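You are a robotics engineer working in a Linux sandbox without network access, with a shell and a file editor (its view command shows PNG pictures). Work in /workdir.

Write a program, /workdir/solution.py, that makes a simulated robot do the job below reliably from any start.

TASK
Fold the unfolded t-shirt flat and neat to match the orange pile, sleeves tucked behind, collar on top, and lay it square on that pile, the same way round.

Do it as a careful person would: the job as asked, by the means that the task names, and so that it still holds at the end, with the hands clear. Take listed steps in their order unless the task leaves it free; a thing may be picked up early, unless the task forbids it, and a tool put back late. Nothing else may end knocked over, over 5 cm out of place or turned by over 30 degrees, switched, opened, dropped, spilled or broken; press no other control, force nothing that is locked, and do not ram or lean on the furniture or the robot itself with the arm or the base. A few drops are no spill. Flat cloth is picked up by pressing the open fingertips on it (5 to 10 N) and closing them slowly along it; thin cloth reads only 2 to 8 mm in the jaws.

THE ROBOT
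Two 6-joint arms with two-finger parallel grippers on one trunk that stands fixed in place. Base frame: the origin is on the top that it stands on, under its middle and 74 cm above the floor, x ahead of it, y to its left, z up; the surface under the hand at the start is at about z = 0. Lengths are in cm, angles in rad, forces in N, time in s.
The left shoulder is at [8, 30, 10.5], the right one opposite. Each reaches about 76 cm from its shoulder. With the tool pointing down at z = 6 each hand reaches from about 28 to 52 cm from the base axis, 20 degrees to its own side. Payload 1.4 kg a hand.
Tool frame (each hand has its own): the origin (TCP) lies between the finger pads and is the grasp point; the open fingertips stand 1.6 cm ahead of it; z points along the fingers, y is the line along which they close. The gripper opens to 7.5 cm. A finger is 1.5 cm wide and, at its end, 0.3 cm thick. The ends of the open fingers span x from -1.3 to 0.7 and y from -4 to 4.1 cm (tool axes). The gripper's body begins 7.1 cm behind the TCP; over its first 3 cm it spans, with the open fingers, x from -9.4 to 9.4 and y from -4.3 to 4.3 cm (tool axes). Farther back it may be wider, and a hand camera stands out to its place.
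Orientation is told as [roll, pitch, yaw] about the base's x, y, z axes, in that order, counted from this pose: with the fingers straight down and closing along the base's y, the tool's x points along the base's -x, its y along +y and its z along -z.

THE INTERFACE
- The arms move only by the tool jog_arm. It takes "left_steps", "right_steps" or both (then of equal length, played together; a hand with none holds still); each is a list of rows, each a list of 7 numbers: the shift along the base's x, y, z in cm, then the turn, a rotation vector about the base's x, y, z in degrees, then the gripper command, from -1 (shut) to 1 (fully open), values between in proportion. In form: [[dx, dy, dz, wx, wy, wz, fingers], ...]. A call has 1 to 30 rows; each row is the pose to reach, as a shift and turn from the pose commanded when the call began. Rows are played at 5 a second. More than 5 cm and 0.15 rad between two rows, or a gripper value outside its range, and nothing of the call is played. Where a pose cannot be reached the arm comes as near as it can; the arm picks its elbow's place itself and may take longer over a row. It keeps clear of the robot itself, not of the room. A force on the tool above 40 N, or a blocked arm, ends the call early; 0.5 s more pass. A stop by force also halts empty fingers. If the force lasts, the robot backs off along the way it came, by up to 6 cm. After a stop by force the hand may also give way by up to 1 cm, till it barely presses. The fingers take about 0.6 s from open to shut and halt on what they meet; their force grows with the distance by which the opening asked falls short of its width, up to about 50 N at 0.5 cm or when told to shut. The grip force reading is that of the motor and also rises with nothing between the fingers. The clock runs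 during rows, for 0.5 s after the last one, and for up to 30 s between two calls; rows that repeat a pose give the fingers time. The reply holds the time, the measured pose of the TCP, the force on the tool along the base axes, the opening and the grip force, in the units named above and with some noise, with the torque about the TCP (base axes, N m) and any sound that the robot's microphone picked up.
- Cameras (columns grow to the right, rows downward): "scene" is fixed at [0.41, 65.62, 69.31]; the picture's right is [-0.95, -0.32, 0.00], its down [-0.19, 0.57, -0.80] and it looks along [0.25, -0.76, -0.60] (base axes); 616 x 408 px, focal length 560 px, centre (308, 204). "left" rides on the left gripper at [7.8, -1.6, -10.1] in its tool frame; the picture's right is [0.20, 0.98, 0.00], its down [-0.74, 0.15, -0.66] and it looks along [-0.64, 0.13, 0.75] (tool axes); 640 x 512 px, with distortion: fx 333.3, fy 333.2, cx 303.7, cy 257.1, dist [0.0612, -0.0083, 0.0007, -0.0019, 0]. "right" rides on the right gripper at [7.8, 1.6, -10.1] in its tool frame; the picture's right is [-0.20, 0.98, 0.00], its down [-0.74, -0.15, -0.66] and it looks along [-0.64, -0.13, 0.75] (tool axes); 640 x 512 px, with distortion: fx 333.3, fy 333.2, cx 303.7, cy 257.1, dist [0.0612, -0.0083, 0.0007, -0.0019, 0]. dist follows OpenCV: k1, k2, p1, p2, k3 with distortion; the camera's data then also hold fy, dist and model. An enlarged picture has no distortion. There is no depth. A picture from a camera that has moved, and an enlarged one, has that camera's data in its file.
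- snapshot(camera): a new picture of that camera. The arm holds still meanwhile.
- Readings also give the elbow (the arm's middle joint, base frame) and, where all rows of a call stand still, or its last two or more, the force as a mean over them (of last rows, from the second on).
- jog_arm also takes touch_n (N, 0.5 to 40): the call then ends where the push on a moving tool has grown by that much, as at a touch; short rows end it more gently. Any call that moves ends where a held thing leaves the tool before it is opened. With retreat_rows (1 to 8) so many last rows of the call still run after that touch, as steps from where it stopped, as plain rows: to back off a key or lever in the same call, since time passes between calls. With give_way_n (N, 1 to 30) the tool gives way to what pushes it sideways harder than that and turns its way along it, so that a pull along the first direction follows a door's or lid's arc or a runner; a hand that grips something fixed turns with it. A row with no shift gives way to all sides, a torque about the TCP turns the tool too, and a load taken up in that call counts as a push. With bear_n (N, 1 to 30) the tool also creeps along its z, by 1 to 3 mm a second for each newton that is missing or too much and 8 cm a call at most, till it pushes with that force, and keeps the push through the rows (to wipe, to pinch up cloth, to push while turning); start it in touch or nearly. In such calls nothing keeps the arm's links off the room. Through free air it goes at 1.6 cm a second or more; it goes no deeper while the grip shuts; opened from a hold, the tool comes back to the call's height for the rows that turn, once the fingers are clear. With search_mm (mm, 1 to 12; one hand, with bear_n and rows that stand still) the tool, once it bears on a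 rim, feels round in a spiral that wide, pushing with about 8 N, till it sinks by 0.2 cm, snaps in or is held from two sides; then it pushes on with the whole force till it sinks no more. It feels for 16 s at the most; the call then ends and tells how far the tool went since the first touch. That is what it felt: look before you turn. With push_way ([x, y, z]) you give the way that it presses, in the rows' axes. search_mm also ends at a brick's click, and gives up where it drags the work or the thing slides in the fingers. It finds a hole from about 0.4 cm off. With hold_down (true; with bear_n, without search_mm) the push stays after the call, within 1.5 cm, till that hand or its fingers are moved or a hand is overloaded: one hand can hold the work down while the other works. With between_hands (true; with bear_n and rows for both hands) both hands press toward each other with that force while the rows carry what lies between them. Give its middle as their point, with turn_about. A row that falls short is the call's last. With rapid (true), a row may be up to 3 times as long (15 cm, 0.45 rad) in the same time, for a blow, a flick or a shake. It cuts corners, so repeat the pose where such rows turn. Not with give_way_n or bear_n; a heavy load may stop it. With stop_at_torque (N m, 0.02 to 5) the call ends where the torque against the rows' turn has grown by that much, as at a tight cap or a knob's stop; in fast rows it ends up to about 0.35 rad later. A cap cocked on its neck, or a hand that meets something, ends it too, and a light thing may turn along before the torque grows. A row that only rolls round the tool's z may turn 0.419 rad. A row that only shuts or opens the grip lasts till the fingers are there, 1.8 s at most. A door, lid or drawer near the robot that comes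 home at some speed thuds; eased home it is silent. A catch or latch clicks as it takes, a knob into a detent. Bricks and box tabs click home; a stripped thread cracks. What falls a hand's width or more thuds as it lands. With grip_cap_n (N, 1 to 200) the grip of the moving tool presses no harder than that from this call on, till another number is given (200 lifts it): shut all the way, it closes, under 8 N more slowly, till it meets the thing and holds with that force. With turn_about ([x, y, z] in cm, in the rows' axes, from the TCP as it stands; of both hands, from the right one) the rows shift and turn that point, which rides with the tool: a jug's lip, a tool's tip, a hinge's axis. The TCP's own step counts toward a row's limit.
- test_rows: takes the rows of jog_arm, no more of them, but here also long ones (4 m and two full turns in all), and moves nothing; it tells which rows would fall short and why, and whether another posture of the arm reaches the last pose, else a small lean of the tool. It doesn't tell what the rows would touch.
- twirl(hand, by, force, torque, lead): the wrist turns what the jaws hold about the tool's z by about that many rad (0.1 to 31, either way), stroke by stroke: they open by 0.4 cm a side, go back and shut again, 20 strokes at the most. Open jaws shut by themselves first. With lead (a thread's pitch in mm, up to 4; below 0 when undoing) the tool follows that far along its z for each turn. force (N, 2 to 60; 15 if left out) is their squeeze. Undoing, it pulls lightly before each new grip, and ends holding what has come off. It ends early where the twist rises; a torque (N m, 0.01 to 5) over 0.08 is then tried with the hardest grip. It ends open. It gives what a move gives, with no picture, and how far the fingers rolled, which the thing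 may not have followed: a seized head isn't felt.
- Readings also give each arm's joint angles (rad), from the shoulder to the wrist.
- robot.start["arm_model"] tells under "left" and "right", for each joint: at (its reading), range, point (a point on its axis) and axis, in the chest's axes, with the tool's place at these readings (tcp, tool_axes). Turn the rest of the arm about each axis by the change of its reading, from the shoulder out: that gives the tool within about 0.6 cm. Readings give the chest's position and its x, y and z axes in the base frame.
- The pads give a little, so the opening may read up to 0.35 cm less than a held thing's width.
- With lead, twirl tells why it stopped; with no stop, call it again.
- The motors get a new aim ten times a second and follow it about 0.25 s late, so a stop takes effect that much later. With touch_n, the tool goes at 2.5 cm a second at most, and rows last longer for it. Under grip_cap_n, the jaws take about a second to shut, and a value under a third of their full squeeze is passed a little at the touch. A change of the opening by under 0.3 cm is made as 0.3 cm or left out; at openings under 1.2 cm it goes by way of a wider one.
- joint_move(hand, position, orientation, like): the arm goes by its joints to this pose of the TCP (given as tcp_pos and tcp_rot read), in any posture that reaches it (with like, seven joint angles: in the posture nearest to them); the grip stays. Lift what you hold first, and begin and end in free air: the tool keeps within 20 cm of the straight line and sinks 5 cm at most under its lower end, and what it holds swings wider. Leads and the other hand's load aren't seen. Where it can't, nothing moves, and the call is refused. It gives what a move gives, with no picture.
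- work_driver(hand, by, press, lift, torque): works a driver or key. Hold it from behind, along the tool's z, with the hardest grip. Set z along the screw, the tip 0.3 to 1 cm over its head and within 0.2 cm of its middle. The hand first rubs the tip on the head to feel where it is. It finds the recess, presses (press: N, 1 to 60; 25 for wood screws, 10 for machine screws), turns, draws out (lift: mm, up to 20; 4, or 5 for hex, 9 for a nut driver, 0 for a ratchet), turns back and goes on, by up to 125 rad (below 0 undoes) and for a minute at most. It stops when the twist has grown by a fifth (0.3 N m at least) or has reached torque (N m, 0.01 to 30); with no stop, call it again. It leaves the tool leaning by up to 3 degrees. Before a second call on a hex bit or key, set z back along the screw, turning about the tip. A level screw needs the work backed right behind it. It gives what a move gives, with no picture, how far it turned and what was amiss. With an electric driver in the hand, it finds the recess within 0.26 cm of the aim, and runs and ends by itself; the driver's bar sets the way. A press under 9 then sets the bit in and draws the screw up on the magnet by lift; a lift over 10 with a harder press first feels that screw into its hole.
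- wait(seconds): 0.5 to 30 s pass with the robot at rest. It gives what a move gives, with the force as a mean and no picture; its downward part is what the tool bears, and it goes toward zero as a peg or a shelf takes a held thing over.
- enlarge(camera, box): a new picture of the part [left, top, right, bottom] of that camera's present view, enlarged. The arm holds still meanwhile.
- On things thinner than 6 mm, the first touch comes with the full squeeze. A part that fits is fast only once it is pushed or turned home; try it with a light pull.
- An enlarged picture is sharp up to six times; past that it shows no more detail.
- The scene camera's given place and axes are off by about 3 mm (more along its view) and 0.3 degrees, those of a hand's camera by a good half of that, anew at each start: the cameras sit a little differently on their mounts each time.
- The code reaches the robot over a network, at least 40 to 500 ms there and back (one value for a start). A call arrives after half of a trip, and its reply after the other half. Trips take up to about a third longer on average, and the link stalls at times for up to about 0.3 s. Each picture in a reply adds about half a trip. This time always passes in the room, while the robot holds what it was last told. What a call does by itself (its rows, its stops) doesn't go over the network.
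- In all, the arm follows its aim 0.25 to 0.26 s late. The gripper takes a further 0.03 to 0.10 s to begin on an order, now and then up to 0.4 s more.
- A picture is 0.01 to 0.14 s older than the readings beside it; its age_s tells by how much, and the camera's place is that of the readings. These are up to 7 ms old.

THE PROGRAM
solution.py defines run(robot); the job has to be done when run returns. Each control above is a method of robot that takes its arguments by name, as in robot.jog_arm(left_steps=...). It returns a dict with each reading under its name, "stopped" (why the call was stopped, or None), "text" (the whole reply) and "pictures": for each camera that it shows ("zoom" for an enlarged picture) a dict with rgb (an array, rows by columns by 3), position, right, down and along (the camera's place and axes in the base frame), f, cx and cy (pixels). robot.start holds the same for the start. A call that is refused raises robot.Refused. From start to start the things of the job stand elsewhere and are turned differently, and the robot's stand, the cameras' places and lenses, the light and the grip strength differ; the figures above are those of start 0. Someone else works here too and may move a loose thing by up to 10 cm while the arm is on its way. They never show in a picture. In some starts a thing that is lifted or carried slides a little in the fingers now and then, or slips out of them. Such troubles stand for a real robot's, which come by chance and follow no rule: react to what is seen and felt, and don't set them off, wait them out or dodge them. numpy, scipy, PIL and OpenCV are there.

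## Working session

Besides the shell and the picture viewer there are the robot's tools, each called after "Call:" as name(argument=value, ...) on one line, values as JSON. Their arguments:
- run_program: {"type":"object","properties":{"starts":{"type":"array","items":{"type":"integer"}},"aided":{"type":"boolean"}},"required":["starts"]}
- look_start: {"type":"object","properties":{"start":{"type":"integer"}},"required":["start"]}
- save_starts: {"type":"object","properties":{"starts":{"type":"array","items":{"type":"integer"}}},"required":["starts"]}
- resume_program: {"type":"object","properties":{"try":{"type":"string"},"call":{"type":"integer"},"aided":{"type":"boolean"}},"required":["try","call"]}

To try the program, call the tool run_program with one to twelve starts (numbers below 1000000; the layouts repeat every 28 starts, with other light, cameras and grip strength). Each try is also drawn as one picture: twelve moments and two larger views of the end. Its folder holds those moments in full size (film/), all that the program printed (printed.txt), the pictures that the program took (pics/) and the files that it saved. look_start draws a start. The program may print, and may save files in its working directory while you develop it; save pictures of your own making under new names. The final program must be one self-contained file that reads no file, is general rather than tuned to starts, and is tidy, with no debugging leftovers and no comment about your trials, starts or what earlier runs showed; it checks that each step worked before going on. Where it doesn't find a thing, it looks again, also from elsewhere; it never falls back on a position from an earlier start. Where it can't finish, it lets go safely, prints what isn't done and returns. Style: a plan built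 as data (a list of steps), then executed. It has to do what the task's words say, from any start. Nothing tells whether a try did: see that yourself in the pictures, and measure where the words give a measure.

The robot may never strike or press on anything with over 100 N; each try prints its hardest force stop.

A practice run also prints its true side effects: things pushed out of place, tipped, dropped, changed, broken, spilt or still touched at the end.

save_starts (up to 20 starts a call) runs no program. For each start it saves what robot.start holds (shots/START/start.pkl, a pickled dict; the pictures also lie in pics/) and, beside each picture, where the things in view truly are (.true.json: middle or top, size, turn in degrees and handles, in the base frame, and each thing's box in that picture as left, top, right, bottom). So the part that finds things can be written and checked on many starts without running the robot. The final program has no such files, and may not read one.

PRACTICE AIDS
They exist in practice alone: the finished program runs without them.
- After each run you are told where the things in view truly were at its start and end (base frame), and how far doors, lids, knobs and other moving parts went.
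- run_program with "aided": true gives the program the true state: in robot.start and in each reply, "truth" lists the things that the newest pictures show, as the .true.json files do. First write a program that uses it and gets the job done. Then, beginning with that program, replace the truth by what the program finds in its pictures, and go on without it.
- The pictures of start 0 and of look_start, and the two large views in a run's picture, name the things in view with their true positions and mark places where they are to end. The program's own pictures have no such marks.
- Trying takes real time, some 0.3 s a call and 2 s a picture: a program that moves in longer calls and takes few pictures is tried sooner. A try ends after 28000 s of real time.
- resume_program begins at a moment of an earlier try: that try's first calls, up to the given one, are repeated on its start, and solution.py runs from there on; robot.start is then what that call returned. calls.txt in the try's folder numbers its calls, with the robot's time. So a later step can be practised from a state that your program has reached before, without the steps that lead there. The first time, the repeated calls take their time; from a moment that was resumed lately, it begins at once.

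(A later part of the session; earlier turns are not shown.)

```bash
cd /workdir && cat src/f_job.py
```

```text
# ------------------------------------------------------------------------------------------------ the job

WIDTH = 18.4                                # of a folded shirt
CUFF, ARMPIT, SKIRT = 14.5, 19.0, 38.5                    # how far below the collar the sleeves and the sides are taken to fold them in
NAPE = 6.8                                  # how far from the middle the collar end is taken
PACK_HEIGHT = 2.5
SHAKES = 0


class Job:
    def __init__(self, robot):
        self.arms = Arms(robot)
        self.table = Table(self.arms)
        self.where = self.shirt = self.held_at = self.pack = None

    def look(self, z=0.6, near=None):
        self.shirt = Shirt(*self.table.find_shirt(self.where, z), near)
        self.where = grown(self.shirt.mask, 2.0)
        return self.shirt

    def look_again(self, z=0.6):
        return self.look(z, self.shirt.frame)

    def survey(self):
        self.where = length(GRID - self.table.survey()) < 15

    def find_pile(self):
        self.table.find_pile()

    def take_out(self):
        arms = self.arms
        middle = GRID[self.look(6.0).mask].mean(0)
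        room, arms.room = arms.room, None
        _, fault, q = arms.grasp_plan(LEFT, at(middle, 5.0), 90 + bearing(middle - FOOT[LEFT][:2]))
        arms.hover({LEFT: q}, 6.5, 10.0)
        arms.open([LEFT], 0)
        arms.shift([LEFT], UP * 12)
        arms.room = room
        if not arms.holds(LEFT):
            raise Trouble("the grasp caught nothing")
        self.trail(40.0)

    def trail(self, lift=20.0):
        """Lifts the shirt with the left hand and lays it out in a line, lowest point first."""
        arms = self.arms
        line = self.table.place([(s, t) for s in range(0, 56, 5) for t in (-9, 9)],
                                [([RIGHT], (0, 0), 56), ([LEFT], (0, 0), 56), ([LEFT], (52, 0), 56)], range(75, 106, 5))
        start, self.held_at = line.outside([(-3, 0), (53, 0)])
        self.where = Box(line.outside((27, 0)), line.heading, (62, 26)).cells()
        up = [at(arms.tip(LEFT), lift), at(start, DIAGONAL + 3)]
        down = [{LEFT: arms.swung(LEFT, at(self.held_at, 2.5))}]
        arms.carry([{LEFT: arms.swung(LEFT, p)} for p in up], 20.0, hold=3, stiff=LOOSE)
        arms.carry(down, 18.0, stiff=LOOSE)
        arms.let_go([LEFT], gap=4.5)

    def trail_from(self, point):
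        self.arms.pinch({LEFT: self.shirt.tip(point)}, 4.0)
        self.trail()

    def ends(self):
        """The end of the trailed shirt that hung lowest, and the other one."""
        lowest = self.shirt.farthest(self.held_at)
        return lowest, self.shirt.farthest(lowest)

    def draw_out(self):
        """Hangs the shirt from its lowest point until it lies stretched from a sleeve to a corner of the hem."""
        self.look()
        for enough in (47, 47, 45, 43, 43):
            self.trail_from(self.ends()[0])
            self.look()
            if length(np.subtract(*self.ends())) > enough:
                return
        raise Trouble("the shirt stays bunched")

    def lay(self, frame, width, drop, shakes=0):
        """Lifts the edge that both hands hold, stretches it, and lays the shirt out along the frame's heading."""
        arms = self.arms
        (left, _), (right, _) = poses = [arms.pose(h) for h in HANDS]
        now, was = (left + right)[:2] / 2, bearing(left - right)
        turn = wrap(frame.heading + 90 - was, 180)

        def key(middle, z, done=1.0):
            across = unit(was + done * turn) * width / 2
            return {h: (at(middle + SIDE[h] * across, z), turned(R, UP, done * turn)) for h, (_, R) in zip(HANDS, poses)}

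        start, stiff = frame.outside((drop, 0)), HINGED if width < 35 else LOOSE
        up = [key((2 * now + start) / 3, drop * 0.6, 0.5), key((now + 2 * start) / 3, drop + 6), key(start, drop + 2)]
        down = [key(start + t * (frame.middle - start), drop + 2 - (drop - 0.5) * t ** 1.2) for t in (0.25, 0.5, 0.75, 1)]
        arms.carry(up[:2], 18.0, stiff=stiff)
        if shakes:
            arms.shake(HANDS, at(unit(frame.heading) * 5, 0), shakes)
        arms.carry(up[2:], 18.0, hold=3, stiff=stiff)
        self.hanging()
        arms.carry(down, 15.0, stiff=stiff)
        arms.let_go(HANDS, gap=4.0)
        arms.park(RIGHT)

    def hanging(self):
        pass

    def shoulder_spots(self, frame=None):
        places = {h: SHOULDER * [1, SIDE[h]] for h in HANDS}
        return {h: (*self.shirt.grip(p, 0, 1.4), frame and (frame.outside(p), frame.heading)) for h, p in places.items()}

    def spread(self):
        """Lays the shirt down by its two ends, which opens its top part; again by other ends if that lies face up."""
        for _ in range(3):
            spots = {h: self.shirt.tip(p) for h, p in zip((RIGHT, LEFT), sorted(self.ends(), key=lambda p: p[1]))}
            frame = self.table.place([(0, -27), (0, 0), (0, 27), (15, -18), (15, 18), (29, -12), (29, 0), (29, 12)],
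                                     [([RIGHT], (1, 24), 56), ([LEFT], (1, -24), 56), ([LEFT], (28, -8), 56),
                                      ([RIGHT], (28, 8), 56)], range(165, 196, 5))
            self.arms.pinch(spots, 4.0)
            self.where = Box(frame.outside((13, 0)), frame.heading, (38, 58)).cells()
            self.lay(frame, length(spots[LEFT][0] - spots[RIGHT][0]), 30.0)
            shirt = self.look()
            if not shirt.is_open:
                raise Trouble("the shirt did not fall open")
            if not shirt.face_up and self.arms.pair_plan(self.shoulder_spots())[1] < 0.5:
                return
            side = -1 if shirt.face_up else 1
            if shirt.sides[(1 - side) // 2] > 0.4:
                self.trail_from(shirt.farthest(shirt.frame.outside(HALF[4] * [1, -side])))
            else:
                self.trail_from(shirt.nearest(HALF[4] * [1, -side]))
                self.look()
                self.trail_from(self.ends()[0])
            self.look()
        raise Trouble("the shirt does not come to lie face down")

    def lay_flat(self):
        """Holds the shirt up by its shoulders and lays it face down, with the collar toward the robot."""
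        held = SHOULDER[0] + INSET
        frame = self.table.place(np.concatenate([part[0].reshape(-1, 2)[::3] for part in (NECK, SLEEVES, SIDES, HEM)]),
                                 [([RIGHT], (3, -NAPE), 58), ([LEFT], (3, NAPE), 58), ([LEFT], SHOULDER, 58),
                                  ([RIGHT], (LENGTH, -SHOULDER[1]), 70), ([RIGHT], (30, -NAPE), 67),
                                  (HANDS, (SKIRT, 15), 59), (HANDS, (SKIRT, -15), 59)], range(-35, 16, 5))
        for _ in range(3):
            spots = self.shoulder_spots(frame)
            self.arms.pinch(spots, 3.2)
            self.where = grown(filled(frame.outside(PATTERN)), 2.0)
            self.lay(Box(frame.outside((held, 0)), frame.heading, (0, 0)), 2 * SHOULDER[1] - 0.5, LENGTH - held, SHAKES)
            shirt = self.look(near=frame)
            if shirt.face_up or not shirt.is_open:
                break
            if area(filled(shirt.frame.outside(PATTERN)) & ~grown(shirt.mask, 2.0)) < 25:
                return
        raise Trouble("the shirt does not lie flat")

    def flip(self, start, end, rise, height):
        """Pinches an edge, turns it over like a page, and lets go of it at `end`."""
        arms, way = self.arms, bearing(end - start)
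        h = min(HANDS, key=lambda h: max(length(p - FOOT[h][:2]) for p in (start, end)) + 8 * (h == RIGHT))
        if h == RIGHT:
            arms.park(LEFT)
        arms.pinch({h: (start, way)}, 3.0)
        R, keys = arms.pose(h)[1], []
        for angle in np.linspace(0, np.pi, 7)[1:]:
            t = (1 - np.cos(angle)) / 2
            z = 0.5 + (height - 0.5) * t + rise * length(end - start) / 2 * np.sin(angle)
            keys.append({h: (at(start + t * (end - start), z), turned(R, at(unit(way + 90), 0), 40 * t))})
        arms.carry(keys, 10.0, hold=1)
        arms.open([h], 3.5)
        tip, R = arms.pose(h)
        arms.carry([{h: (tip + at(unit(way) * ahead, up), R)} for ahead, up in ((2, 2), (3, 8))])
        if h == RIGHT:
            arms.park(RIGHT)

    def fold_edge(self, side, first, level, rise, height, ahead=0.0):
        """Folds the edge in at one level of the shirt: the first side by the shirt's middle, the second by the first."""
        frame = self.shirt.frame
        far, near = np.sort(side * self.shirt.span(level))
        fold = far + WIDTH if not first else WIDTH / 2 + (far + near) / 2 * (level > ARMPIT)
        held = near - INSET
        while held > near - 5 and sample(self.table.clearance, frame.outside([(level, side * held)])) < 4.5:
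            held -= 0.3
        self.flip(*frame.outside([(level, side * held), (level + ahead, side * (2 * fold - held))]), rise, height)
        self.look_again()

    def fold_side(self, side, first):
        """Folds one side onto the back: at the hem, then by its sleeve."""
        self.fold_edge(side, first, SKIRT, 0.8, 1.5)
        self.fold_edge(side, first, CUFF, 0.55, 1.5 if first else 2.5, -1.8)

    def fold_left(self):
        self.fold_side(1, True)

    def fold_right(self):
        self.fold_side(-1, False)
        spans = np.array([self.shirt.span(level) for level in range(8, 38, 3)])
        if np.abs(spans[:, 1] - spans[:, 0] - WIDTH).max() > 3.5:
            raise Trouble("the sides did not stay folded in")

    def hem_ahead(self, strip):
        """How far along the strip its hem lies, as the hands see it while they hold the collar above it."""
        pictures = [self.table.snapshot(h) for h in HANDS]
        self.shirt.view = View(pictures, 0.8)
        steps, ends, slants = np.arange(26, 48, CELL), [], []
        lines = strip.outside(np.stack(np.broadcast_arrays(steps, np.arange(-7, 7.5)[:, None]), -1))
        for p in pictures:
            orange, wood, clear = (sample(m, lines) > 0.5 for m in p.from_above(p.orange, p.wood, p.clear, z=0.8))
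            for line, edge in zip(lines, (orange & clear)[:, :-8] & ~orange[:, 1:-7] & (wood & clear)[:, 8:]):
                if edge.any():
                    ends.append(steps[np.flatnonzero(edge)[-1]])
                    slants.append(length(line[np.flatnonzero(edge)[-1]] - p.eye[:2]) / p.eye[2])
        if len(ends) < 3:
            raise Trouble("the hem is not in sight")
        return float(np.median(np.array(ends)[np.argsort(slants)[:15]]))

    def fold_in_half(self):
        """Carries the collar end over to the hem with both hands. Lifting it draws the hem nearer."""
        arms, shirt = self.arms, self.shirt
        box = Box.around(shirt.mask, shirt.frame.heading)
        strip = shirt.frame = Box(box.outside((box.inside(shirt.frame.middle)[0], 0)), box.heading, (0, 0))
        held = np.mean([shirt.span(SIDE[h] * NAPE, 1)[0] for h in HANDS]) + 1.6
        arms.pinch({h: (strip.outside((held, SIDE[h] * NAPE)), strip.heading) for h in HANDS}, 3.6)
        was = {h: arms.pose(h)[1] for h in HANDS}

        def key(ahead, z):
            return {h: (at(strip.outside((ahead, SIDE[h] * (NAPE + 0.6))), z), was[h]) for h in HANDS}

        arms.carry([key(held + s, z) for s, z in ((0, 3), (2, 12), (5, 20), (16, 17))], 10.0, 2, HINGED)
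        end = self.hem_ahead(strip) - held + 3.0
        arms.carry([key(end - 10, 13), key(end - 2.5, 7), key(end, 2.5)], 8.0, hold=1, stiff=HINGED)
        arms.open(HANDS, 3.0)
        arms.carry([key(end + 3.5, 3), key(end + 3, 12)], 10.0, stiff=HINGED)
        arms.park(RIGHT)
        self.pack = Box(strip.outside((end + held - 11, 0)), strip.heading, (22, WIDTH))

    def find_pack(self):
        view, mask = self.table.find_stack(self.pack, PACK_HEIGHT, self.table.pile.cells(3.0))
        self.pack, self.where = Box.around(mask, self.pack.heading), grown(mask, 2.0)
        return view, mask

    def stack(self):
        """Draws the folded shirt onto the pile by a corner of its fold, which leads the way."""
        arms = self.arms
        self.table.find_pile()
        self.find_pack()
        pack, pile = self.pack, self.table.pile
        corner = (pack.size / 2 - 2.2) * [-1, 1]
        start, goal, turn = pack.outside(corner), pile.outside(corner), wrap(pile.heading - pack.heading)
        arms.pinch({LEFT: (start, pack.heading + 50, (goal, pile.heading + 50))}, 4.5, 0.5)
        R, bend, keys = arms.pose(LEFT)[1], pile.outside(-1.6 * corner), []
        for t in np.linspace(0, 1, 12)[1:]:
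            point = (1 - t) ** 3 * start + 3 * t * (1 - t) * bend + t ** 3 * goal
            off_pile = length(np.maximum(np.abs(pile.inside(point)) - pile.size / 2, 0))
            z = min(np.interp(off_pile, [1, 11], [10, 3]), 6 + 0.45 * length(goal - point))
            keys.append({LEFT: (at(point, z), turned(R, UP, turn * min(1, 2 * t)))})
        arms.carry(keys, 9.0, hold=1)
        arms.let_go([LEFT], gap=4.5)

    def stack2(self):
        arms = self.arms
        self.table.find_pile()
        self.find_pack()
        pack, pile = self.pack, self.table.pile
        spot = np.array([2.0 - pack.size[0] / 2, 0])
        start, goal, turn = pack.outside(spot), pile.outside(spot), wrap(pile.heading - pack.heading)
        arms.pinch({LEFT: (start, pack.heading, (goal, pile.heading))}, 4.5, 0.5)
        R = arms.pose(LEFT)[1]
        key = lambda box, ahead, z, t: {LEFT: (at(box.outside(spot + (ahead, 0)), z), turned(R, UP, turn * t))}
        arms.carry([key(pack, 2, 8, 0), key(pack, 10, 18, 0), key(pack, 12, 28, 0.2), key(pile, 22, 28, 1)], 12.0, 4, HINGED)
        arms.carry([key(pile, 22, 23, 1), key(pile, 12, 18, 1), key(pile, 4, 12, 1), key(pile, 0, 6, 1)], 9.0, 1, HINGED)
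        arms.let_go([LEFT], gap=4.5)
```

```bash
cd /workdir && cat src/a_kin.py src/b_arms.py
```

```text
"""Folds the crumpled t-shirt and lays it on the orange pile."""
from functools import cached_property

import cv2
import numpy as np
from scipy.ndimage import binary_fill_holes, map_coordinates
from scipy.optimize import least_squares
from scipy.spatial import cKDTree
from scipy.spatial.transform import Rotation as Rot


class Trouble(Exception):
    """A step did not work."""


def unit(deg):
    return np.array([np.cos(np.radians(deg)), np.sin(np.radians(deg))])


def bearing(v):
    return float(np.degrees(np.arctan2(v[1], v[0])))


def wrap(deg, period=360.0):
    return (deg + period / 2) % period - period / 2


def length(v):
    return np.linalg.norm(v, axis=-1)


def at(xy, z):
    return np.array([xy[0], xy[1], z], float)


def spun(points, deg):
    c, s = unit(deg)
    return np.asarray(points, float) @ np.array([[c, s], [-s, c]])


def axes(close, point=(0.0, 0.0, -1.0)):
    """Tool axes with the fingers along `point`, closing as nearly as may be along the bearing `close`."""
    z = np.asarray(point, float) / length(point)
    y = at(unit(close), 0)
    y = y - z * (y @ z)
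    y /= length(y)
    return np.c_[np.cross(y, z), y, z]


def turned(R, about, deg):
    return Rot.from_rotvec(np.asarray(about, float) * deg, degrees=True).as_matrix() @ R


# ------------------------------------------------------------------------------------------------ the arms

LEFT, RIGHT = "left", "right"
HANDS = (LEFT, RIGHT)
OTHER = {LEFT: RIGHT, RIGHT: LEFT}
SIDE = {LEFT: 1.0, RIGHT: -1.0}
FOOT = {h: np.array([6.0, 30.0 * SIDE[h], 10.5]) for h in HANDS}
UP = np.array([0.0, 0.0, 1.0])
DOWN = np.diag([-1.0, 1.0, -1.0])
LINKS, CRANK = np.array([26.4, 25.22, 7.4]), 0.24
TIP = np.array([4.4, 0.0, 18.23])           # the finger tips from the wrist, in tool axes
TIP_AHEAD = 1.6                             # the finger tips from the TCP
ERRORS = 12                                 # how many errors of an arm are calibrated
Q_LO = np.array([-2.55, -1.53, 0.04, -1.53, -1.53, -2.05])
Q_HI = np.array([2.55, 2.05, 3.05, 1.53, 1.53, 2.05])
# Balls (x, y, z, radius) that fill the left hand, from the finger tips in tool axes; the right one is its mirror image.
HAND_BALLS = np.array([[-4.4, 0, -18.2, 3.6], [-4.4, 0, -13.5, 3.4], [-7.5, 3, -9.5, 2.6], [-7.5, -3, -9.5, 2.6],
                       [-2, 3, -9.2, 2.6], [-2, -3, -9.2, 2.6], [4, -0.8, -12.2, 1.6], [8.5, -1.7, -12.3, 2.1],
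                       [-1.2, 1.7, -6.0, 1.9], [-1.2, -1.7, -6.0, 1.9]])
RADII = np.r_[4.5, 4.0, 4.0, 5.0, 5.0, 4.0, 4.0, 4.0, 3.9, HAND_BALLS[:, 3]]


def wrist_axes(W):
    """Tool axes in the arm's own plane for rows of (pitch, roll, spin)."""
    return Rot.from_euler("YXZ", W).as_matrix() @ DOWN


class Arm:
    """One arm's kinematics. `error` holds by how much its six joints are misread, and shifts of its hand and foot."""

    def __init__(self, h):
        self.h, self.foot, self.error = h, FOOT[h], np.zeros(ERRORS)

    def chain(self, Q):
        """Shoulder, elbow and both wrist joints; the slopes of the links; the turn of the arm's plane."""
        slope = np.c_[Q[:, 1], Q[:, 1] + Q[:, 2] - CRANK, Q[:, 1:4].sum(1)]
        plane = Rot.from_euler("z", Q[:, :1]).as_matrix()
        out = plane[:, None, :, 0]
        limbs = (np.sin(slope)[..., None] * out + np.cos(slope)[..., None] * UP) * LINKS[:, None]
        return self.foot + np.cumsum(np.concatenate([2 * out, limbs], 1), 1), slope, plane

    def pose(self, Q, error=None):
        """The true finger tips and tool axes for joint readings, or for rows of readings or of errors."""
        error = self.error if error is None else error
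        true = Q + error[..., :6]
        rows = np.atleast_2d(true)
        joints, slope, plane = self.chain(rows)
        R = plane @ wrist_axes(np.c_[slope[:, 2] - np.pi, rows[:, 4:]])
        tip = joints[:, 3] + R @ TIP + (plane @ error[..., 6:9, None])[..., 0] + error[..., 9:]
        return (tip, R) if true.ndim == 2 else (tip[0], R[0])

    def read_pose(self, Q):
        return self.pose(Q, np.zeros(ERRORS))

    def balls(self, Q):
        """The middles of balls that fill the arm and its hand, for rows of joint readings."""
        Q = np.atleast_2d(Q)
        joints, slope, plane = self.chain(Q + self.error[:6])
        shoulder, elbow, fore, wrist = joints.transpose(1, 0, 2)
        toward = lambda angle: np.sin(angle)[:, None] * plane[:, :, 0] + np.cos(angle)[:, None] * UP
        crank = elbow + 6.0 * toward(slope[:, 1] - 1.33)
        arm = [shoulder, (2 * shoulder + elbow) / 3, (shoulder + 2 * elbow) / 3, elbow, (2 * crank + elbow) / 3,
               (2 * crank + fore) / 3, (crank + 2 * fore) / 3, fore, wrist + 6.0 * toward(slope[:, 2] - np.pi / 2)]
        tip, R = self.pose(Q)
        hand = tip[:, None] + (HAND_BALLS[:, :3] * [1, SIDE[self.h], 1]) @ R.transpose(0, 2, 1)
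        return np.concatenate([np.stack(arm, 1), hand], 1)

    def joints_for(self, tip, W):
        """Joint readings that put the finger tips at `tip` for rows of wrist angles, and by how much they fall short."""
        offset = wrist_axes(W) @ TIP + self.error[6:9]
        d = tip - self.foot - self.error[9:]
        far = np.hypot(d[0], d[1])
        aside = np.arcsin(np.clip(offset[:, 1] / far, -1, 1))
        last = W[:, 0] + np.pi
        r = far * np.cos(aside) - offset[:, 0] - 2.0 - LINKS[2] * np.sin(last)
        z = d[2] - offset[:, 2] - LINKS[2] * np.cos(last)
        c = np.clip((r * r + z * z - LINKS[0] ** 2 - LINKS[1] ** 2) / (2 * LINKS[0] * LINKS[1]), -1, 1)
        bend = np.arccos(c)
        lift = np.arctan2(r, z) - np.arctan2(LINKS[1] * np.sin(bend), LINKS[0] + LINKS[1] * c)
        Q = np.c_[np.arctan2(d[1], d[0]) - aside, lift, bend + CRANK, last - lift - bend - CRANK, W[:, 1:]]
        short = np.maximum(0, np.hypot(r, z) + 0.6 - LINKS[0] - LINKS[1]) + np.maximum(0, np.abs(offset[:, 1]) + 1 - far)
        return Q - self.error[:6], short


# How much it matters that a hand keeps its x, y and z axes: one from which cloth hangs may spin, or hinge along an edge.
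FIRM, LOOSE, HINGED = (0.0, 1.0, 1.0), (0.0, 0.05, 1.0), (2.0, 0.0, 0.3)


class Arms:
    """Plans and plays the moves of both arms, clear of each other and of the room."""

    def __init__(self, robot):
        self.robot, self.last = robot, robot.start
        self.arm = {h: Arm(h) for h in HANDS}
        self.gap = {h: 7.5 for h in HANDS}
        self.walls = (70.0, -44.0)           # largest x, smallest y
        self.room = None                     # distance to the nearest thing that stands on the table, at given points
        self.rng = np.random.default_rng(0)

    def joints(self, h):
        j = self.last[h + "_joint angles"]
        return np.array([-SIDE[h] * j[0], j[1], j[3], j[4], SIDE[h] * (j[5] - np.pi / 2), SIDE[h] * j[6]])

    def pose(self, h):
        return self.arm[h].pose(self.joints(h))

    def tip(self, h):
        return self.pose(h)[0]

    def balls(self, h, q=None):
        return self.arm[h].balls(self.joints(h) if q is None else q)[0]

    def holds(self, h):
        return self.gap[h] == 0 and self.last[h + "_finger_gap"] > 0.1

    def crowding(self, balls, others):
        """By how many cm, summed, each row of balls comes too near the room or the other arm."""
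        x, y, z = balls[:, 1:].transpose(2, 0, 1)
        r = RADII[1:]
        short = np.maximum(0, r + 1.2 - z) + np.maximum(0, x + r + 1 - self.walls[0])
        short += np.maximum(0, self.walls[1] + r + 1 - y) + np.maximum(0, r + 7 - np.hypot(np.maximum(x, 0), y))
        if self.room:
            short += np.maximum(0, r + 0.8 - np.hypot(self.room(balls[:, 1:, :2]), np.maximum(0, z - TUB_HEIGHT)))
        own = length(balls[:, 9:, None] - balls[:, None, :3]) - RADII[9:, None] - RADII[:3]
        apart = length(balls[:, :, None] - others) - RADII[:, None] - RADII
        return short.sum(1) + np.maximum(0, 1.0 - own.min((1, 2))) + 2 * np.maximum(0, 3.0 - apart.min((1, 2)))

    def solve(self, h, tip, want, others=None, near=None, level=False, stiff=FIRM):
        """Joint angles that bring the finger tips to `tip` with axes like `want`; also their cost and their fault."""
        arm, others = self.arm[h], self.balls(OTHER[h]) if others is None else others
        if near is None:
            best = Rot.from_matrix(turned(want, UP, -bearing(tip - arm.foot)) @ DOWN).as_euler("YXZ")
        else:
            true = near + arm.error[:6]
            best = np.r_[true[1:4].sum() - np.pi, true[4:]]
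        for spread in (0.6, 0.4, 0.2, 0.1, 0.04, 0.015) if near is None else (0.2, 0.1, 0.04, 0.015):
            W = best + np.r_[np.zeros((1, 3)), self.rng.standard_normal((140, 3)) * spread]
            W[:, 1:] = np.clip(W[:, 1:] - arm.error[4:6], Q_LO[4:] + 0.04, Q_HI[4:] - 0.04) + arm.error[4:6]
            Q, fault = arm.joints_for(tip, W)
            fault += 20 * np.maximum(0, np.maximum(Q_LO + 0.04 - Q, Q - Q_HI + 0.04)).sum(1)
            fault += self.crowding(arm.balls(Q), others)
            R = arm.pose(Q)[1]
            cost = fault + (1 - (R * want).sum(1)) @ stiff
            if level:
                cost += 60 * R[:, 2, 1] ** 2
            if near is not None:
                cost += 0.1 * ((Q - near) ** 2).sum(1)
            i = int(np.argmin(cost))
            best = W[i]
        return np.clip(Q[i], Q_LO + 0.02, Q_HI - 0.02), cost[i], fault[i]

    def jog(self, rows, **options):
        steps = {h + "_steps": np.array(r, float).tolist() for h, r in rows.items()}
        self.last = self.robot.jog_arm(**steps, **options)

    def rows(self, h, Q):
        """Rows for jog_arm from where the hand is through the joint angles Q, each within the allowed step."""
        tip0, R0 = self.arm[h].read_pose(self.joints(h))
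        shift, turn, rows = np.zeros(3), Rot.identity(), []
        for tip, R in zip(*self.arm[h].read_pose(Q)):
            step = tip - tip0 - TIP_AHEAD * (R[:, 2] - R0[:, 2]) - shift
            shift = shift + step * min(1, 4.9 / max(length(step), 1e-9))
            step = (Rot.from_matrix(R @ R0.T) * turn.inv()).as_rotvec()
            turn = Rot.from_rotvec(step * min(1, 0.148 / max(length(step), 1e-9))) * turn
            rows.append([*shift, *turn.as_rotvec(degrees=True), self.gap[h] / 3.75 - 1])
        return rows

    def play(self, paths, speed, hold=0, **options):
        """Moves through rows of joint angles, cut into even steps, at `speed` cm/s at most. False if it was stopped."""
        ways = {h: np.vstack([self.joints(h), Q]) for h, Q in paths.items()}
        n = len(next(iter(ways.values())))
        along = lambda Q, t: np.stack([np.interp(t, np.arange(n), q) for q in Q.T], 1)
        fine = np.linspace(0, n - 1, 12 * (n - 1) + 1)
        need = np.full(len(fine) - 1, 1e-6)
        for h, Q in ways.items():
            tip, R = self.arm[h].pose(along(Q, fine))
            turn = Rot.from_matrix(R[1:] @ R[:-1].transpose(0, 2, 1)).magnitude()
            need = np.maximum(need, np.maximum(length(np.diff(tip, axis=0)) * 5 / speed, turn / 0.135))
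        clock = np.r_[0, np.cumsum(need)]
        times = np.interp(np.linspace(0, clock[-1], int(np.ceil(clock[-1])) + 1)[1:], clock, fine)
        times = np.r_[times, times[-1:].repeat(hold)]
        for part in np.array_split(times, int(np.ceil(len(times) / 30))):
            self.jog({h: self.rows(h, along(Q, part)) for h, Q in ways.items()}, **options)
            if self.last["stopped"]:
                return False
        return True

    def route(self, keys, start=None, stiff=FIRM):
        """Joint angles along straight lines through keys {hand: (tip, axes)}, and the worst fault on the way."""
        q = {h: self.joints(h) for h in HANDS} | (start or {})
        was = {h: self.arm[h].pose(q[h]) for h in keys[0]}
        paths, worst = {h: [] for h in was}, 0.0
        for key in keys:
            spin = {h: Rot.from_matrix(key[h][1] @ was[h][1].T).as_rotvec() for h in was}
            n = int(max(max(length(key[h][0] - was[h][0]) / 6, length(spin[h]) / 0.4) for h in was)) + 1
            for t in np.arange(1, n + 1) / n:
                for h, (tip, R) in was.items():
                    want = Rot.from_rotvec(spin[h] * t).as_matrix() @ R
                    q[h], _, fault = self.solve(h, tip + t * (key[h][0] - tip), want,
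                                                self.balls(OTHER[h], q[OTHER[h]]), q[h], stiff=stiff)
                    paths[h].append(q[h])
                worst = max(worst, fault)
            was = key
        return paths, worst

    def carry(self, keys, speed=15.0, hold=0, stiff=FIRM, **options):
        paths, worst = self.route(keys, stiff=stiff)
        if worst > 4.0:
            raise Trouble("a move would not keep clear")
        if not self.play(paths, speed, hold, **options):
            raise Trouble("a move was stopped: " + str(self.last["stopped"]))

    def reach(self, h, goal, speed=24.0, hold=0):
        """Goes by the joints through free air, by way of one more posture where the direct way is not clear."""
        arm, start, others = self.arm[h], self.joints(h), self.balls(OTHER[h])
        ends = arm.pose(np.array([start, goal]))[0]
        t = np.linspace(0, 1, 9)[1:, None]
        vias = np.r_[np.zeros((1, 6)), self.rng.standard_normal((150, 6)) * [0.4, 0.4, 0.4, 0.4, 0.2, 0.1]]
        vias = np.clip((start + goal) / 2 + vias, Q_LO + 0.04, Q_HI - 0.04)
        costs = []
        for via in vias:
            Q = np.r_[start + t * (via - start), via + t * (goal - via)]
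            tips = arm.pose(Q)[0]
            floor = np.minimum((ends[:, 2] - 1 + 0.7 * length(tips[:, None, :2] - ends[:, :2])).min(1), TRAVEL_HEIGHT)
            fault = (self.crowding(arm.balls(Q), others) + np.maximum(0, floor - tips[:, 2])).sum()
            costs.append(fault + 3 * (length(via - start) + length(goal - via)))
            if fault == 0 and len(costs) == 1:
                break
        if not self.play({h: [vias[int(np.argmin(costs))], goal]}, speed, hold):
            raise Trouble("the arm was stopped on its way")

    def go(self, h, tip, close, point=(0.0, 0.0, -1.0), hold=0):
        options = [self.solve(h, np.asarray(tip, float), axes(c, point)) for c in (close, close + 180)]
        self.reach(h, min(options, key=lambda o: o[1])[0], hold=hold)

    def park(self, h):
        self.go(h, (32, 36 * SIDE[h], 22), 90)

    def open(self, hands, gap=3.0):
        self.gap.update({h: gap for h in hands})
        self.jog({h: [[0, 0, 0, 0, 0, 0, gap / 3.75 - 1]] for h in hands})

    def shift(self, hands, by, speed=15.0):
        self.carry([{h: (self.tip(h) + by, self.pose(h)[1]) for h in hands}], speed)

    def let_go(self, hands, up=9.0, gap=3.0):
        self.open(hands, gap)
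        self.shift(hands, UP * up, 20.0)

    def grasp_plan(self, h, tip, close, later=None, others=None):
        """Cost, fault and posture of the best pinch that closes along `close` and can go on to a (place, bearing)."""
        options, spin = [], 0.0
        if later:
            spin = wrap(later[1] - close) - bearing(later[0] - FOOT[h][:2]) + bearing(tip - FOOT[h])
        for c in (close, close + 180):
            q, cost, fault = self.solve(h, tip, axes(c), others, level=True)
            options.append((cost + max(0, abs(q[5] + np.radians(spin)) - 1.7), fault, q))
        return min(options, key=lambda o: o[0])

    def pair_plan(self, spots):
        """Postures in which both hands pinch their (place, closing bearing) at once."""
        q, fault, others = {}, 0.0, np.full((len(RADII), 3), 500.0)
        for h in (RIGHT, LEFT, RIGHT, LEFT):
            was = fault
            _, fault, q[h] = self.grasp_plan(h, at(spots[h][0], 1.2), *spots[h][1:], others=others)
            others = self.balls(h, q[h])
        return q, max(was, fault)

    def hover(self, postures, gap, height=7.0):
        """Brings open hands down from above to these postures."""
        for h, q in postures.items():
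            tip, R = self.arm[h].pose(q)
            self.gap[h] = gap
            self.reach(h, self.solve(h, tip + UP * height, R, near=q)[0])
        self.play({h: [q] for h, q in postures.items()}, 12.0, hold=1)

    def pinch(self, spots, gap=3.5, z=0.0):
        """Pinches cloth at spots {hand: (place, closing bearing)}, pressing on it as the fingers shut."""
        if len(spots) == 2:
            postures, fault = self.pair_plan(spots)
        else:
            (h, spot), = spots.items()
            _, fault, q = self.grasp_plan(h, at(spot[0], z + 1.2), *spot[1:])
            postures = {h: q}
        if fault > 1.5:
            raise Trouble("the place to pinch is out of reach")
        for wider in (0.0, 0.8, 1.6):
            empty = {h: postures[h] for h in HANDS if h in postures and not self.holds(h)}
            self.hover(empty, gap + wider, 3.0 if wider else 7.0)
            self.press_and_shut(list(empty))
            if all(self.holds(h) for h in postures):
                return
            self.open([h for h in postures if not self.holds(h)], gap + wider)
        raise Trouble("the pinch caught nothing")

    def press_and_shut(self, hands, force=7.0):
        steps = [1.0] * 5 + [0.75, 0.5, 0.0]
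        rows = {h: [[0, 0, 0, 0, 0, 0, self.gap[h] * s / 3.75 - 1] for s in steps] for h in hands}
        self.jog(rows, bear_n=force, push_way=[0, 0, -1])
        self.gap.update({h: 0 for h in hands})

    def shake(self, hands, by, times=3):
        steps = [1, 1, -1, -1] * times + [0] * 4
        self.jog({h: [[*(np.asarray(by) * s), 0, 0, 0, -1] for s in steps] for h in hands}, rapid=True)

    def swung(self, h, tip):
        """The finger tips at `tip`, with the axes that the hand has there if its wrist stays as it is."""
        was, R = self.pose(h)
        return tip, turned(R, UP, bearing(tip - FOOT[h]) - bearing(was - FOOT[h]))


TUB_HEIGHT = 7.0
TRAVEL_HEIGHT = 12.0
```

```bash
cd /workdir && cat src/c_view.py
```

```text
# ------------------------------------------------------------------------------------------------ pictures

CAMERA_AT = np.array([7.8, -1.6, -11.7])    # the left hand's camera from the finger tips, and its right, down and along
CAMERA_AXES = np.array([[0.202, 0.979, 0.0], [-0.738, 0.152, -0.657], [-0.643, 0.133, 0.754]])
# Where the nearly shut left hand hides its own camera's view, in focal lengths from the picture's centre.
FINGERS = np.array([(-0.09, -0.21), (0.09, -0.21), (0.46, 0.24), (0.48, 0.44), (0.68, 0.5), (0.75, 0.9), (-0.75, 0.9),
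                    (-0.66, 0.5), (-0.53, 0.3), (-0.45, 0.17)])
LOOKING_GAP = 1.3
CELL, MAP_LO, MAP_SHAPE = 0.2, np.array([-8.0, -66.0]), (410, 850)
GRID = MAP_LO + CELL * np.stack(np.indices(MAP_SHAPE), -1)


def sample(image, xy, order=1):
    """Values of a map of the table at places in cm."""
    return map_coordinates(image, np.moveaxis((xy - MAP_LO) / CELL, -1, 0), order=order, mode="nearest")


def blur(image, cm):
    return cv2.GaussianBlur(image.astype(np.float32), (0, 0), cm / CELL)


def depth(mask):
    """How far each cell lies inside the mask, in cm."""
    return cv2.distanceTransform(mask.astype(np.uint8), cv2.DIST_L2, 5) * CELL


def grown(mask, cm):
    return depth(~mask) <= cm if cm > 0 else depth(mask) > -cm


def blobs(mask, least):
    """The connected parts of a mask with at least that many square cm, largest first."""
    _, labels, stats, _ = cv2.connectedComponentsWithStats(mask.astype(np.uint8))
    order = 1 + np.argsort(-stats[1:, 4])
    return [labels == i for i in order if stats[i, 4] * CELL ** 2 >= least]


class Picture:
    """A picture, its colours sorted into table, orange cloth and the rest, and the place of its camera."""

    def __init__(self, data, arm=None, q=None):
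        self.data, self.arm, self.q = data, arm, q
        self.rgb = cv2.GaussianBlur(data["rgb"].astype(np.float32), (0, 0), 0.8) + 2
        red, yellow = (np.log(self.rgb[..., i] / self.rgb[..., i + 1]) for i in (0, 1))
        light = self.rgb[..., 0]
        woody = (np.abs(red - 0.22) < 0.14) & (np.abs(yellow - 0.37) < 0.13) & (light > 70)
        hue = [np.median(c[woody]) for c in (red, yellow, light)] if woody.sum() > 3000 else (0.22, 0.36, 160.0)
        self.wood = (np.abs(red - hue[0]) < 0.09) & (np.abs(yellow - hue[1] - 0.03) < 0.12) & (light > 0.5 * hue[2])
        self.orange = np.clip(0.5 + (red - hue[0] - 0.2) / 0.4, 0, 1) * (yellow > 0.12 + 0.3 * red) * (light > 35)
        self.clear = np.ones(light.shape, np.uint8)
        if arm:
            cv2.fillPoly(self.clear, [np.int32((FINGERS * [SIDE[arm.h], 1]) * data["f"] + [data["cx"], data["cy"]])], 0)
        self.light = np.log(self.rgb.mean(2))
        self.place(arm.error if arm else np.zeros(6))

    def placings(self, errors):
        """The camera's place and axes for rows of errors: of the arm that carries it, or else of its mount."""
        eye, read = self.data["position"], np.array([self.data[k] for k in ("right", "down", "along")])
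        if not self.arm:
            return eye + errors[:, 3:], read @ Rot.from_rotvec(errors[:, :3]).as_matrix()
        tip, R = self.arm.read_pose(self.q)
        tips, turn = self.arm.pose(self.q, errors)
        return tips + turn @ (R.T @ (eye - tip)), read @ R @ turn.transpose(0, 2, 1)

    def place(self, error):
        self.error = error
        self.eye, self.axes = (a[0] for a in self.placings(error[None]))

    def hide(self, balls, radii):
        """Marks the parts of the picture that these balls of the arms hide."""
        for u, v, ahead, r in zip(*self.pixels(balls), (balls - self.eye) @ self.axes[2], radii):
            if ahead > 2 * r and u != -9:
                cv2.circle(self.clear, (int(u), int(v)), int(self.data["f"] * (r + 1.5) / ahead), 0, -1)

    def rays(self, xy):
        return (np.c_[xy, np.zeros(len(xy))] - self.eye) @ self.axes.T

    def landings(self, rays, errors):
        """Where rays of the camera meet the table, for each row of errors."""
        eye, frame = self.placings(errors)
        d = rays @ frame
        return eye[:, None, :2] - d[..., :2] * eye[:, None, 2:] / np.minimum(d[..., 2:], -1)

    def pixels(self, points):
        d = (points - self.eye).astype(np.float32) @ self.axes.T.astype(np.float32)
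        x, y = (d[..., i] / np.maximum(d[..., 2], 1e-2) for i in (0, 1))
        k1, k2, p1, p2, _ = map(float, self.data.get("dist", np.zeros(5)))
        r = np.minimum(x * x + y * y, 3)
        s = 1 + r * (k1 + k2 * r)
        u = self.data["cx"] + self.data["f"] * (x * s + 2 * p1 * x * y + p2 * (r + 2 * x * x))
        v = self.data["cy"] + self.data.get("fy", self.data["f"]) * (y * s + 2 * p2 * x * y + p1 * (r + 2 * y * y))
        return np.where(r < 3, u, -9).astype(np.float32), np.where(r < 3, v, -9).astype(np.float32)

    def from_above(self, *layers, z=0.0):
        """The layers as maps of the level plane at height z."""
        u, v = self.pixels(np.dstack([GRID, np.full(MAP_SHAPE, z)]))
        return [cv2.remap(layer.astype(np.float32), u, v, cv2.INTER_LINEAR) for layer in layers]

    def grain(self):
        """The grain of the wood as a map, and where it shows."""
        light, wood = self.from_above(self.light, self.wood)
        wood = grown(wood > 0.9, -0.6) & (length(GRID - self.eye[:2]) < 2.2 * self.eye[2])
        fine, broad = (blur(light * wood, cm) / (blur(wood, cm) + 1e-6) for cm in (0.2, 0.9))
        wood = grown(wood, -0.5)
        return np.clip(fine - broad, -0.06, 0.06) * wood, wood

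    @cached_property
    def spots(self):
        """Rays to spots of bare table, in no order, and the grain there."""
        grain, wood = self.grain()
        some = np.random.default_rng(0).permutation(np.count_nonzero(wood))[::5]
        return self.rays(GRID[wood][some]), grain[wood][some]


class Grain:
    """A map of the table's grain. Laying a hand's pictures onto it tells where that hand truly is."""

    def __init__(self, pictures):
        self.total, self.count = np.zeros(MAP_SHAPE, np.float32), np.zeros(MAP_SHAPE, np.float32)
        self.rng = np.random.default_rng(1)
        for picture in pictures:
            self.add(picture)

    def add(self, picture):
        grain, wood = picture.grain()
        self.total += grain
        self.count += wood
        self.mean, self.known = self.total / np.maximum(self.count, 1), np.minimum(self.count, 1)

    def overlap(self, picture):
        rays, grain = picture.spots
        inside = sample(self.known, picture.landings(rays, picture.error[None])[0], 0) > 0
        return rays[inside], grain[inside]

    def fit(self, pictures, around, spread, tries):
        """The error of the arm, within `spread` of `around`, that lays the pictures best; also how well."""
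        spots = [(p, *self.overlap(p)) for p in pictures]
        spots = [s for s in spots if len(s[1]) > 500]
        if not spots:
            return around, 0.0

        def compare(x, n, order=1):
            n //= len(spots)
            places = np.concatenate([p.landings(rays[:n], around + x @ spread) for p, rays, _ in spots], 1)
            seen = np.concatenate([grain[:n] for _, _, grain in spots])
            return sample(self.mean, places, order), seen * sample(self.known, places, order)

        def likeness(x, n, order=1):
            a, b = compare(x, n, order)
            return (a * b).sum(1) / np.sqrt((a * a).sum(1) * (b * b).sum(1) + 1e-9)

        def misfit(x):
            return np.c_[np.subtract(*compare(x, 3000)) / 0.04, x]

        guesses = np.r_[np.zeros((1, len(spread))), self.rng.standard_normal((tries, len(spread)))]
        rough = np.concatenate([likeness(g, 700, 0) for g in np.array_split(guesses, 1 + tries // 500)])
        fits = np.array([descend(misfit, g) for g in guesses[np.argsort(-rough)[:1 + tries // 500]]])
        scores = likeness(fits, 3000)
        return around + fits[np.argmax(scores)] @ spread, float(scores.max())

    def align(self, picture, wide=1.0):
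        """Corrects the place of one picture; False if it does not lie well on the map."""
        picture.place(picture.arm.error)
        error, score = self.fit([picture], picture.arm.error, POSTURE_ERROR * wide, int(300 * wide ** 2))
        if score > 0.8:
            picture.place(error)
        return score > 0.8


POSTURE_ERROR = np.diag([0.004, 0.004, 0.005, 0.008, 0.008, 0.008, 0.25, 0.25, 0.25, 0, 0, 0])[:9]
MOUNT_ERROR = np.array([0.005, 0.005, 0.005, 0.4, 0.4, 0.4])


def descend(misfit, x, rounds=8):
    """Least squares by Gauss-Newton steps; `misfit` takes rows of unknowns."""
    for _ in range(rounds):
        r = misfit(x + np.r_[np.zeros((1, len(x))), 0.02 * np.eye(len(x))])
        J = (r[1:] - r[0]) / 0.02
        x = x - np.linalg.solve(J @ J.T, J @ r[0])
    return x


def arm_error_spread(arm):
    """How the errors of an arm are spread: several degrees at the wrist, but under a cm at the finger tips."""
    q = np.array([0, 0.6, 1.3, 1.24, 0, 0])
    sizes = np.r_[np.radians([1.2, 1.4, 1.4, 3.0, 2.4, 3.2]), 0.25, 0.2, 0.25, 0.5, 0.35, 0.35]
    moves = (arm.pose(q, np.diag(sizes) * 0.01)[0] - arm.read_pose(q)[0]) / 0.01 / [1.0, 0.6, 0.6]
    return np.linalg.cholesky(np.linalg.inv(np.eye(ERRORS) + moves @ moves.T)).T * sizes


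def calibrate(arms, scenes, pictures):
    """Finds the errors of both arms and of the scene camera from pictures of the table. Returns the grain's map."""
    spread, grain = arm_error_spread(arms[0]), Grain(scenes)
    own = {arm: slice(6 + i * ERRORS, 6 + (i + 1) * ERRORS) for i, arm in enumerate(arms)}
    for arm in arms:
        taken = [p for p in pictures if p.arm is arm]
        seeds = [np.zeros(ERRORS)] + [grain.fit([p], np.zeros(ERRORS), spread, 1500)[0] for p in taken]
        arm.error = max((grain.fit(taken, seed, 0.5 * spread, 1000) for seed in seeds), key=lambda fit: fit[1])[0]
    for wide in (2.0, 1.5, 1.0):
        ties = [(p, grain.overlap(p)[0][:40]) for p in pictures if grain.align(p, wide)]
        if min(sum(p.arm is arm for p, _ in ties) for arm in arms) < 2:
            raise Trouble("the hands' pictures do not match the scene camera's")
        ties = [(p, rays, scenes[0].rays(p.landings(rays, p.error[None])[0])) for p, rays in ties]

        def misfit(x):
            apart = [p.landings(rays, x[:, own[p.arm]] @ spread)
                     - scenes[0].landings(seen, x[:, :6] * MOUNT_ERROR) for p, rays, seen in ties]
            apart = [d.reshape(len(x), -1) / max(0.5, 1.6 * np.sqrt(np.mean(d[0] ** 2))) for d in apart]
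            return np.concatenate(apart + [x], 1)

        x = descend(misfit, np.zeros(6 + 2 * ERRORS))
        for arm in arms:
            arm.error = x[own[arm]] @ spread
        for scene in scenes:
            scene.place(x[:6] * MOUNT_ERROR)
        grain = Grain(scenes)
    for picture in sorted(pictures, key=lambda p: -len(grain.overlap(p)[0])):
        if grain.align(picture) or len(grain.overlap(picture)[0]) <= 500:
            grain.add(picture)
    return grain


def view_posture(arms, h, places, side=None):
    """A posture from which the hand's camera sees as many of the places on the table as steeply as may be."""
    arm, others, mirror = arms.arm[h], arms.balls(OTHER[h]), np.array([1, SIDE[h], 1])
    points = np.c_[places, np.zeros(len(places))][arms.rng.permutation(len(places))[:80]]
    window = np.zeros((200, 200), np.uint8)
    window[27:173, 13:187] = 1
    cv2.fillPoly(window, [np.int32(100 + 100 * FINGERS * mirror[1::-1])], 0)
    window = 1 / (1 + np.exp(-(depth(window > 0) - depth(window == 0)) / CELL / 2 + 2))
    found = []
    for sign in (1, 0, -1) if side is None else (side,):
        mean = np.array([np.radians(bearing(places.mean(0) - arm.foot[:2])), 0, 1.3, 1.4, -0.4 * sign, 1.5 * sign])
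        spread = np.array([0.5, 0.3, 0.4, 0.2, 0.4, 0.4])
        for _ in range(10):
            Q = np.clip(mean + spread * arms.rng.standard_normal((300, 6)), Q_LO + 0.08, Q_HI - 0.08)
            Q[:, 1] = np.maximum(Q[:, 1], -0.35)
            tip, R = arm.pose(Q)
            rays = points - (tip + R @ (CAMERA_AT * mirror))[:, None]
            d = rays @ R @ (CAMERA_AXES * mirror).T
            u, v = np.clip(100 + 100 * d[..., :2] / np.maximum(d[..., 2:], 1), 0, 199).astype(int).transpose(2, 0, 1)
            slant = length(rays[..., :2]) / np.maximum(-rays[..., 2], 1)
            cost = -100 * (window[v, u] * np.exp(-0.5 * slant ** 2)).mean(1) + 0.5 * length(Q - arms.joints(h))
            cost += 5 * (np.maximum(0, 18 - tip[:, 2]) + arms.crowding(arm.balls(Q), others))
            order = np.argsort(cost)[:25]
            mean, spread = Q[order].mean(0), Q[order].std(0) * 1.3 + 1e-3
        found.append((cost[order[0]], Q[order[0]]))
    return min(found, key=lambda f: f[0])[1]
```

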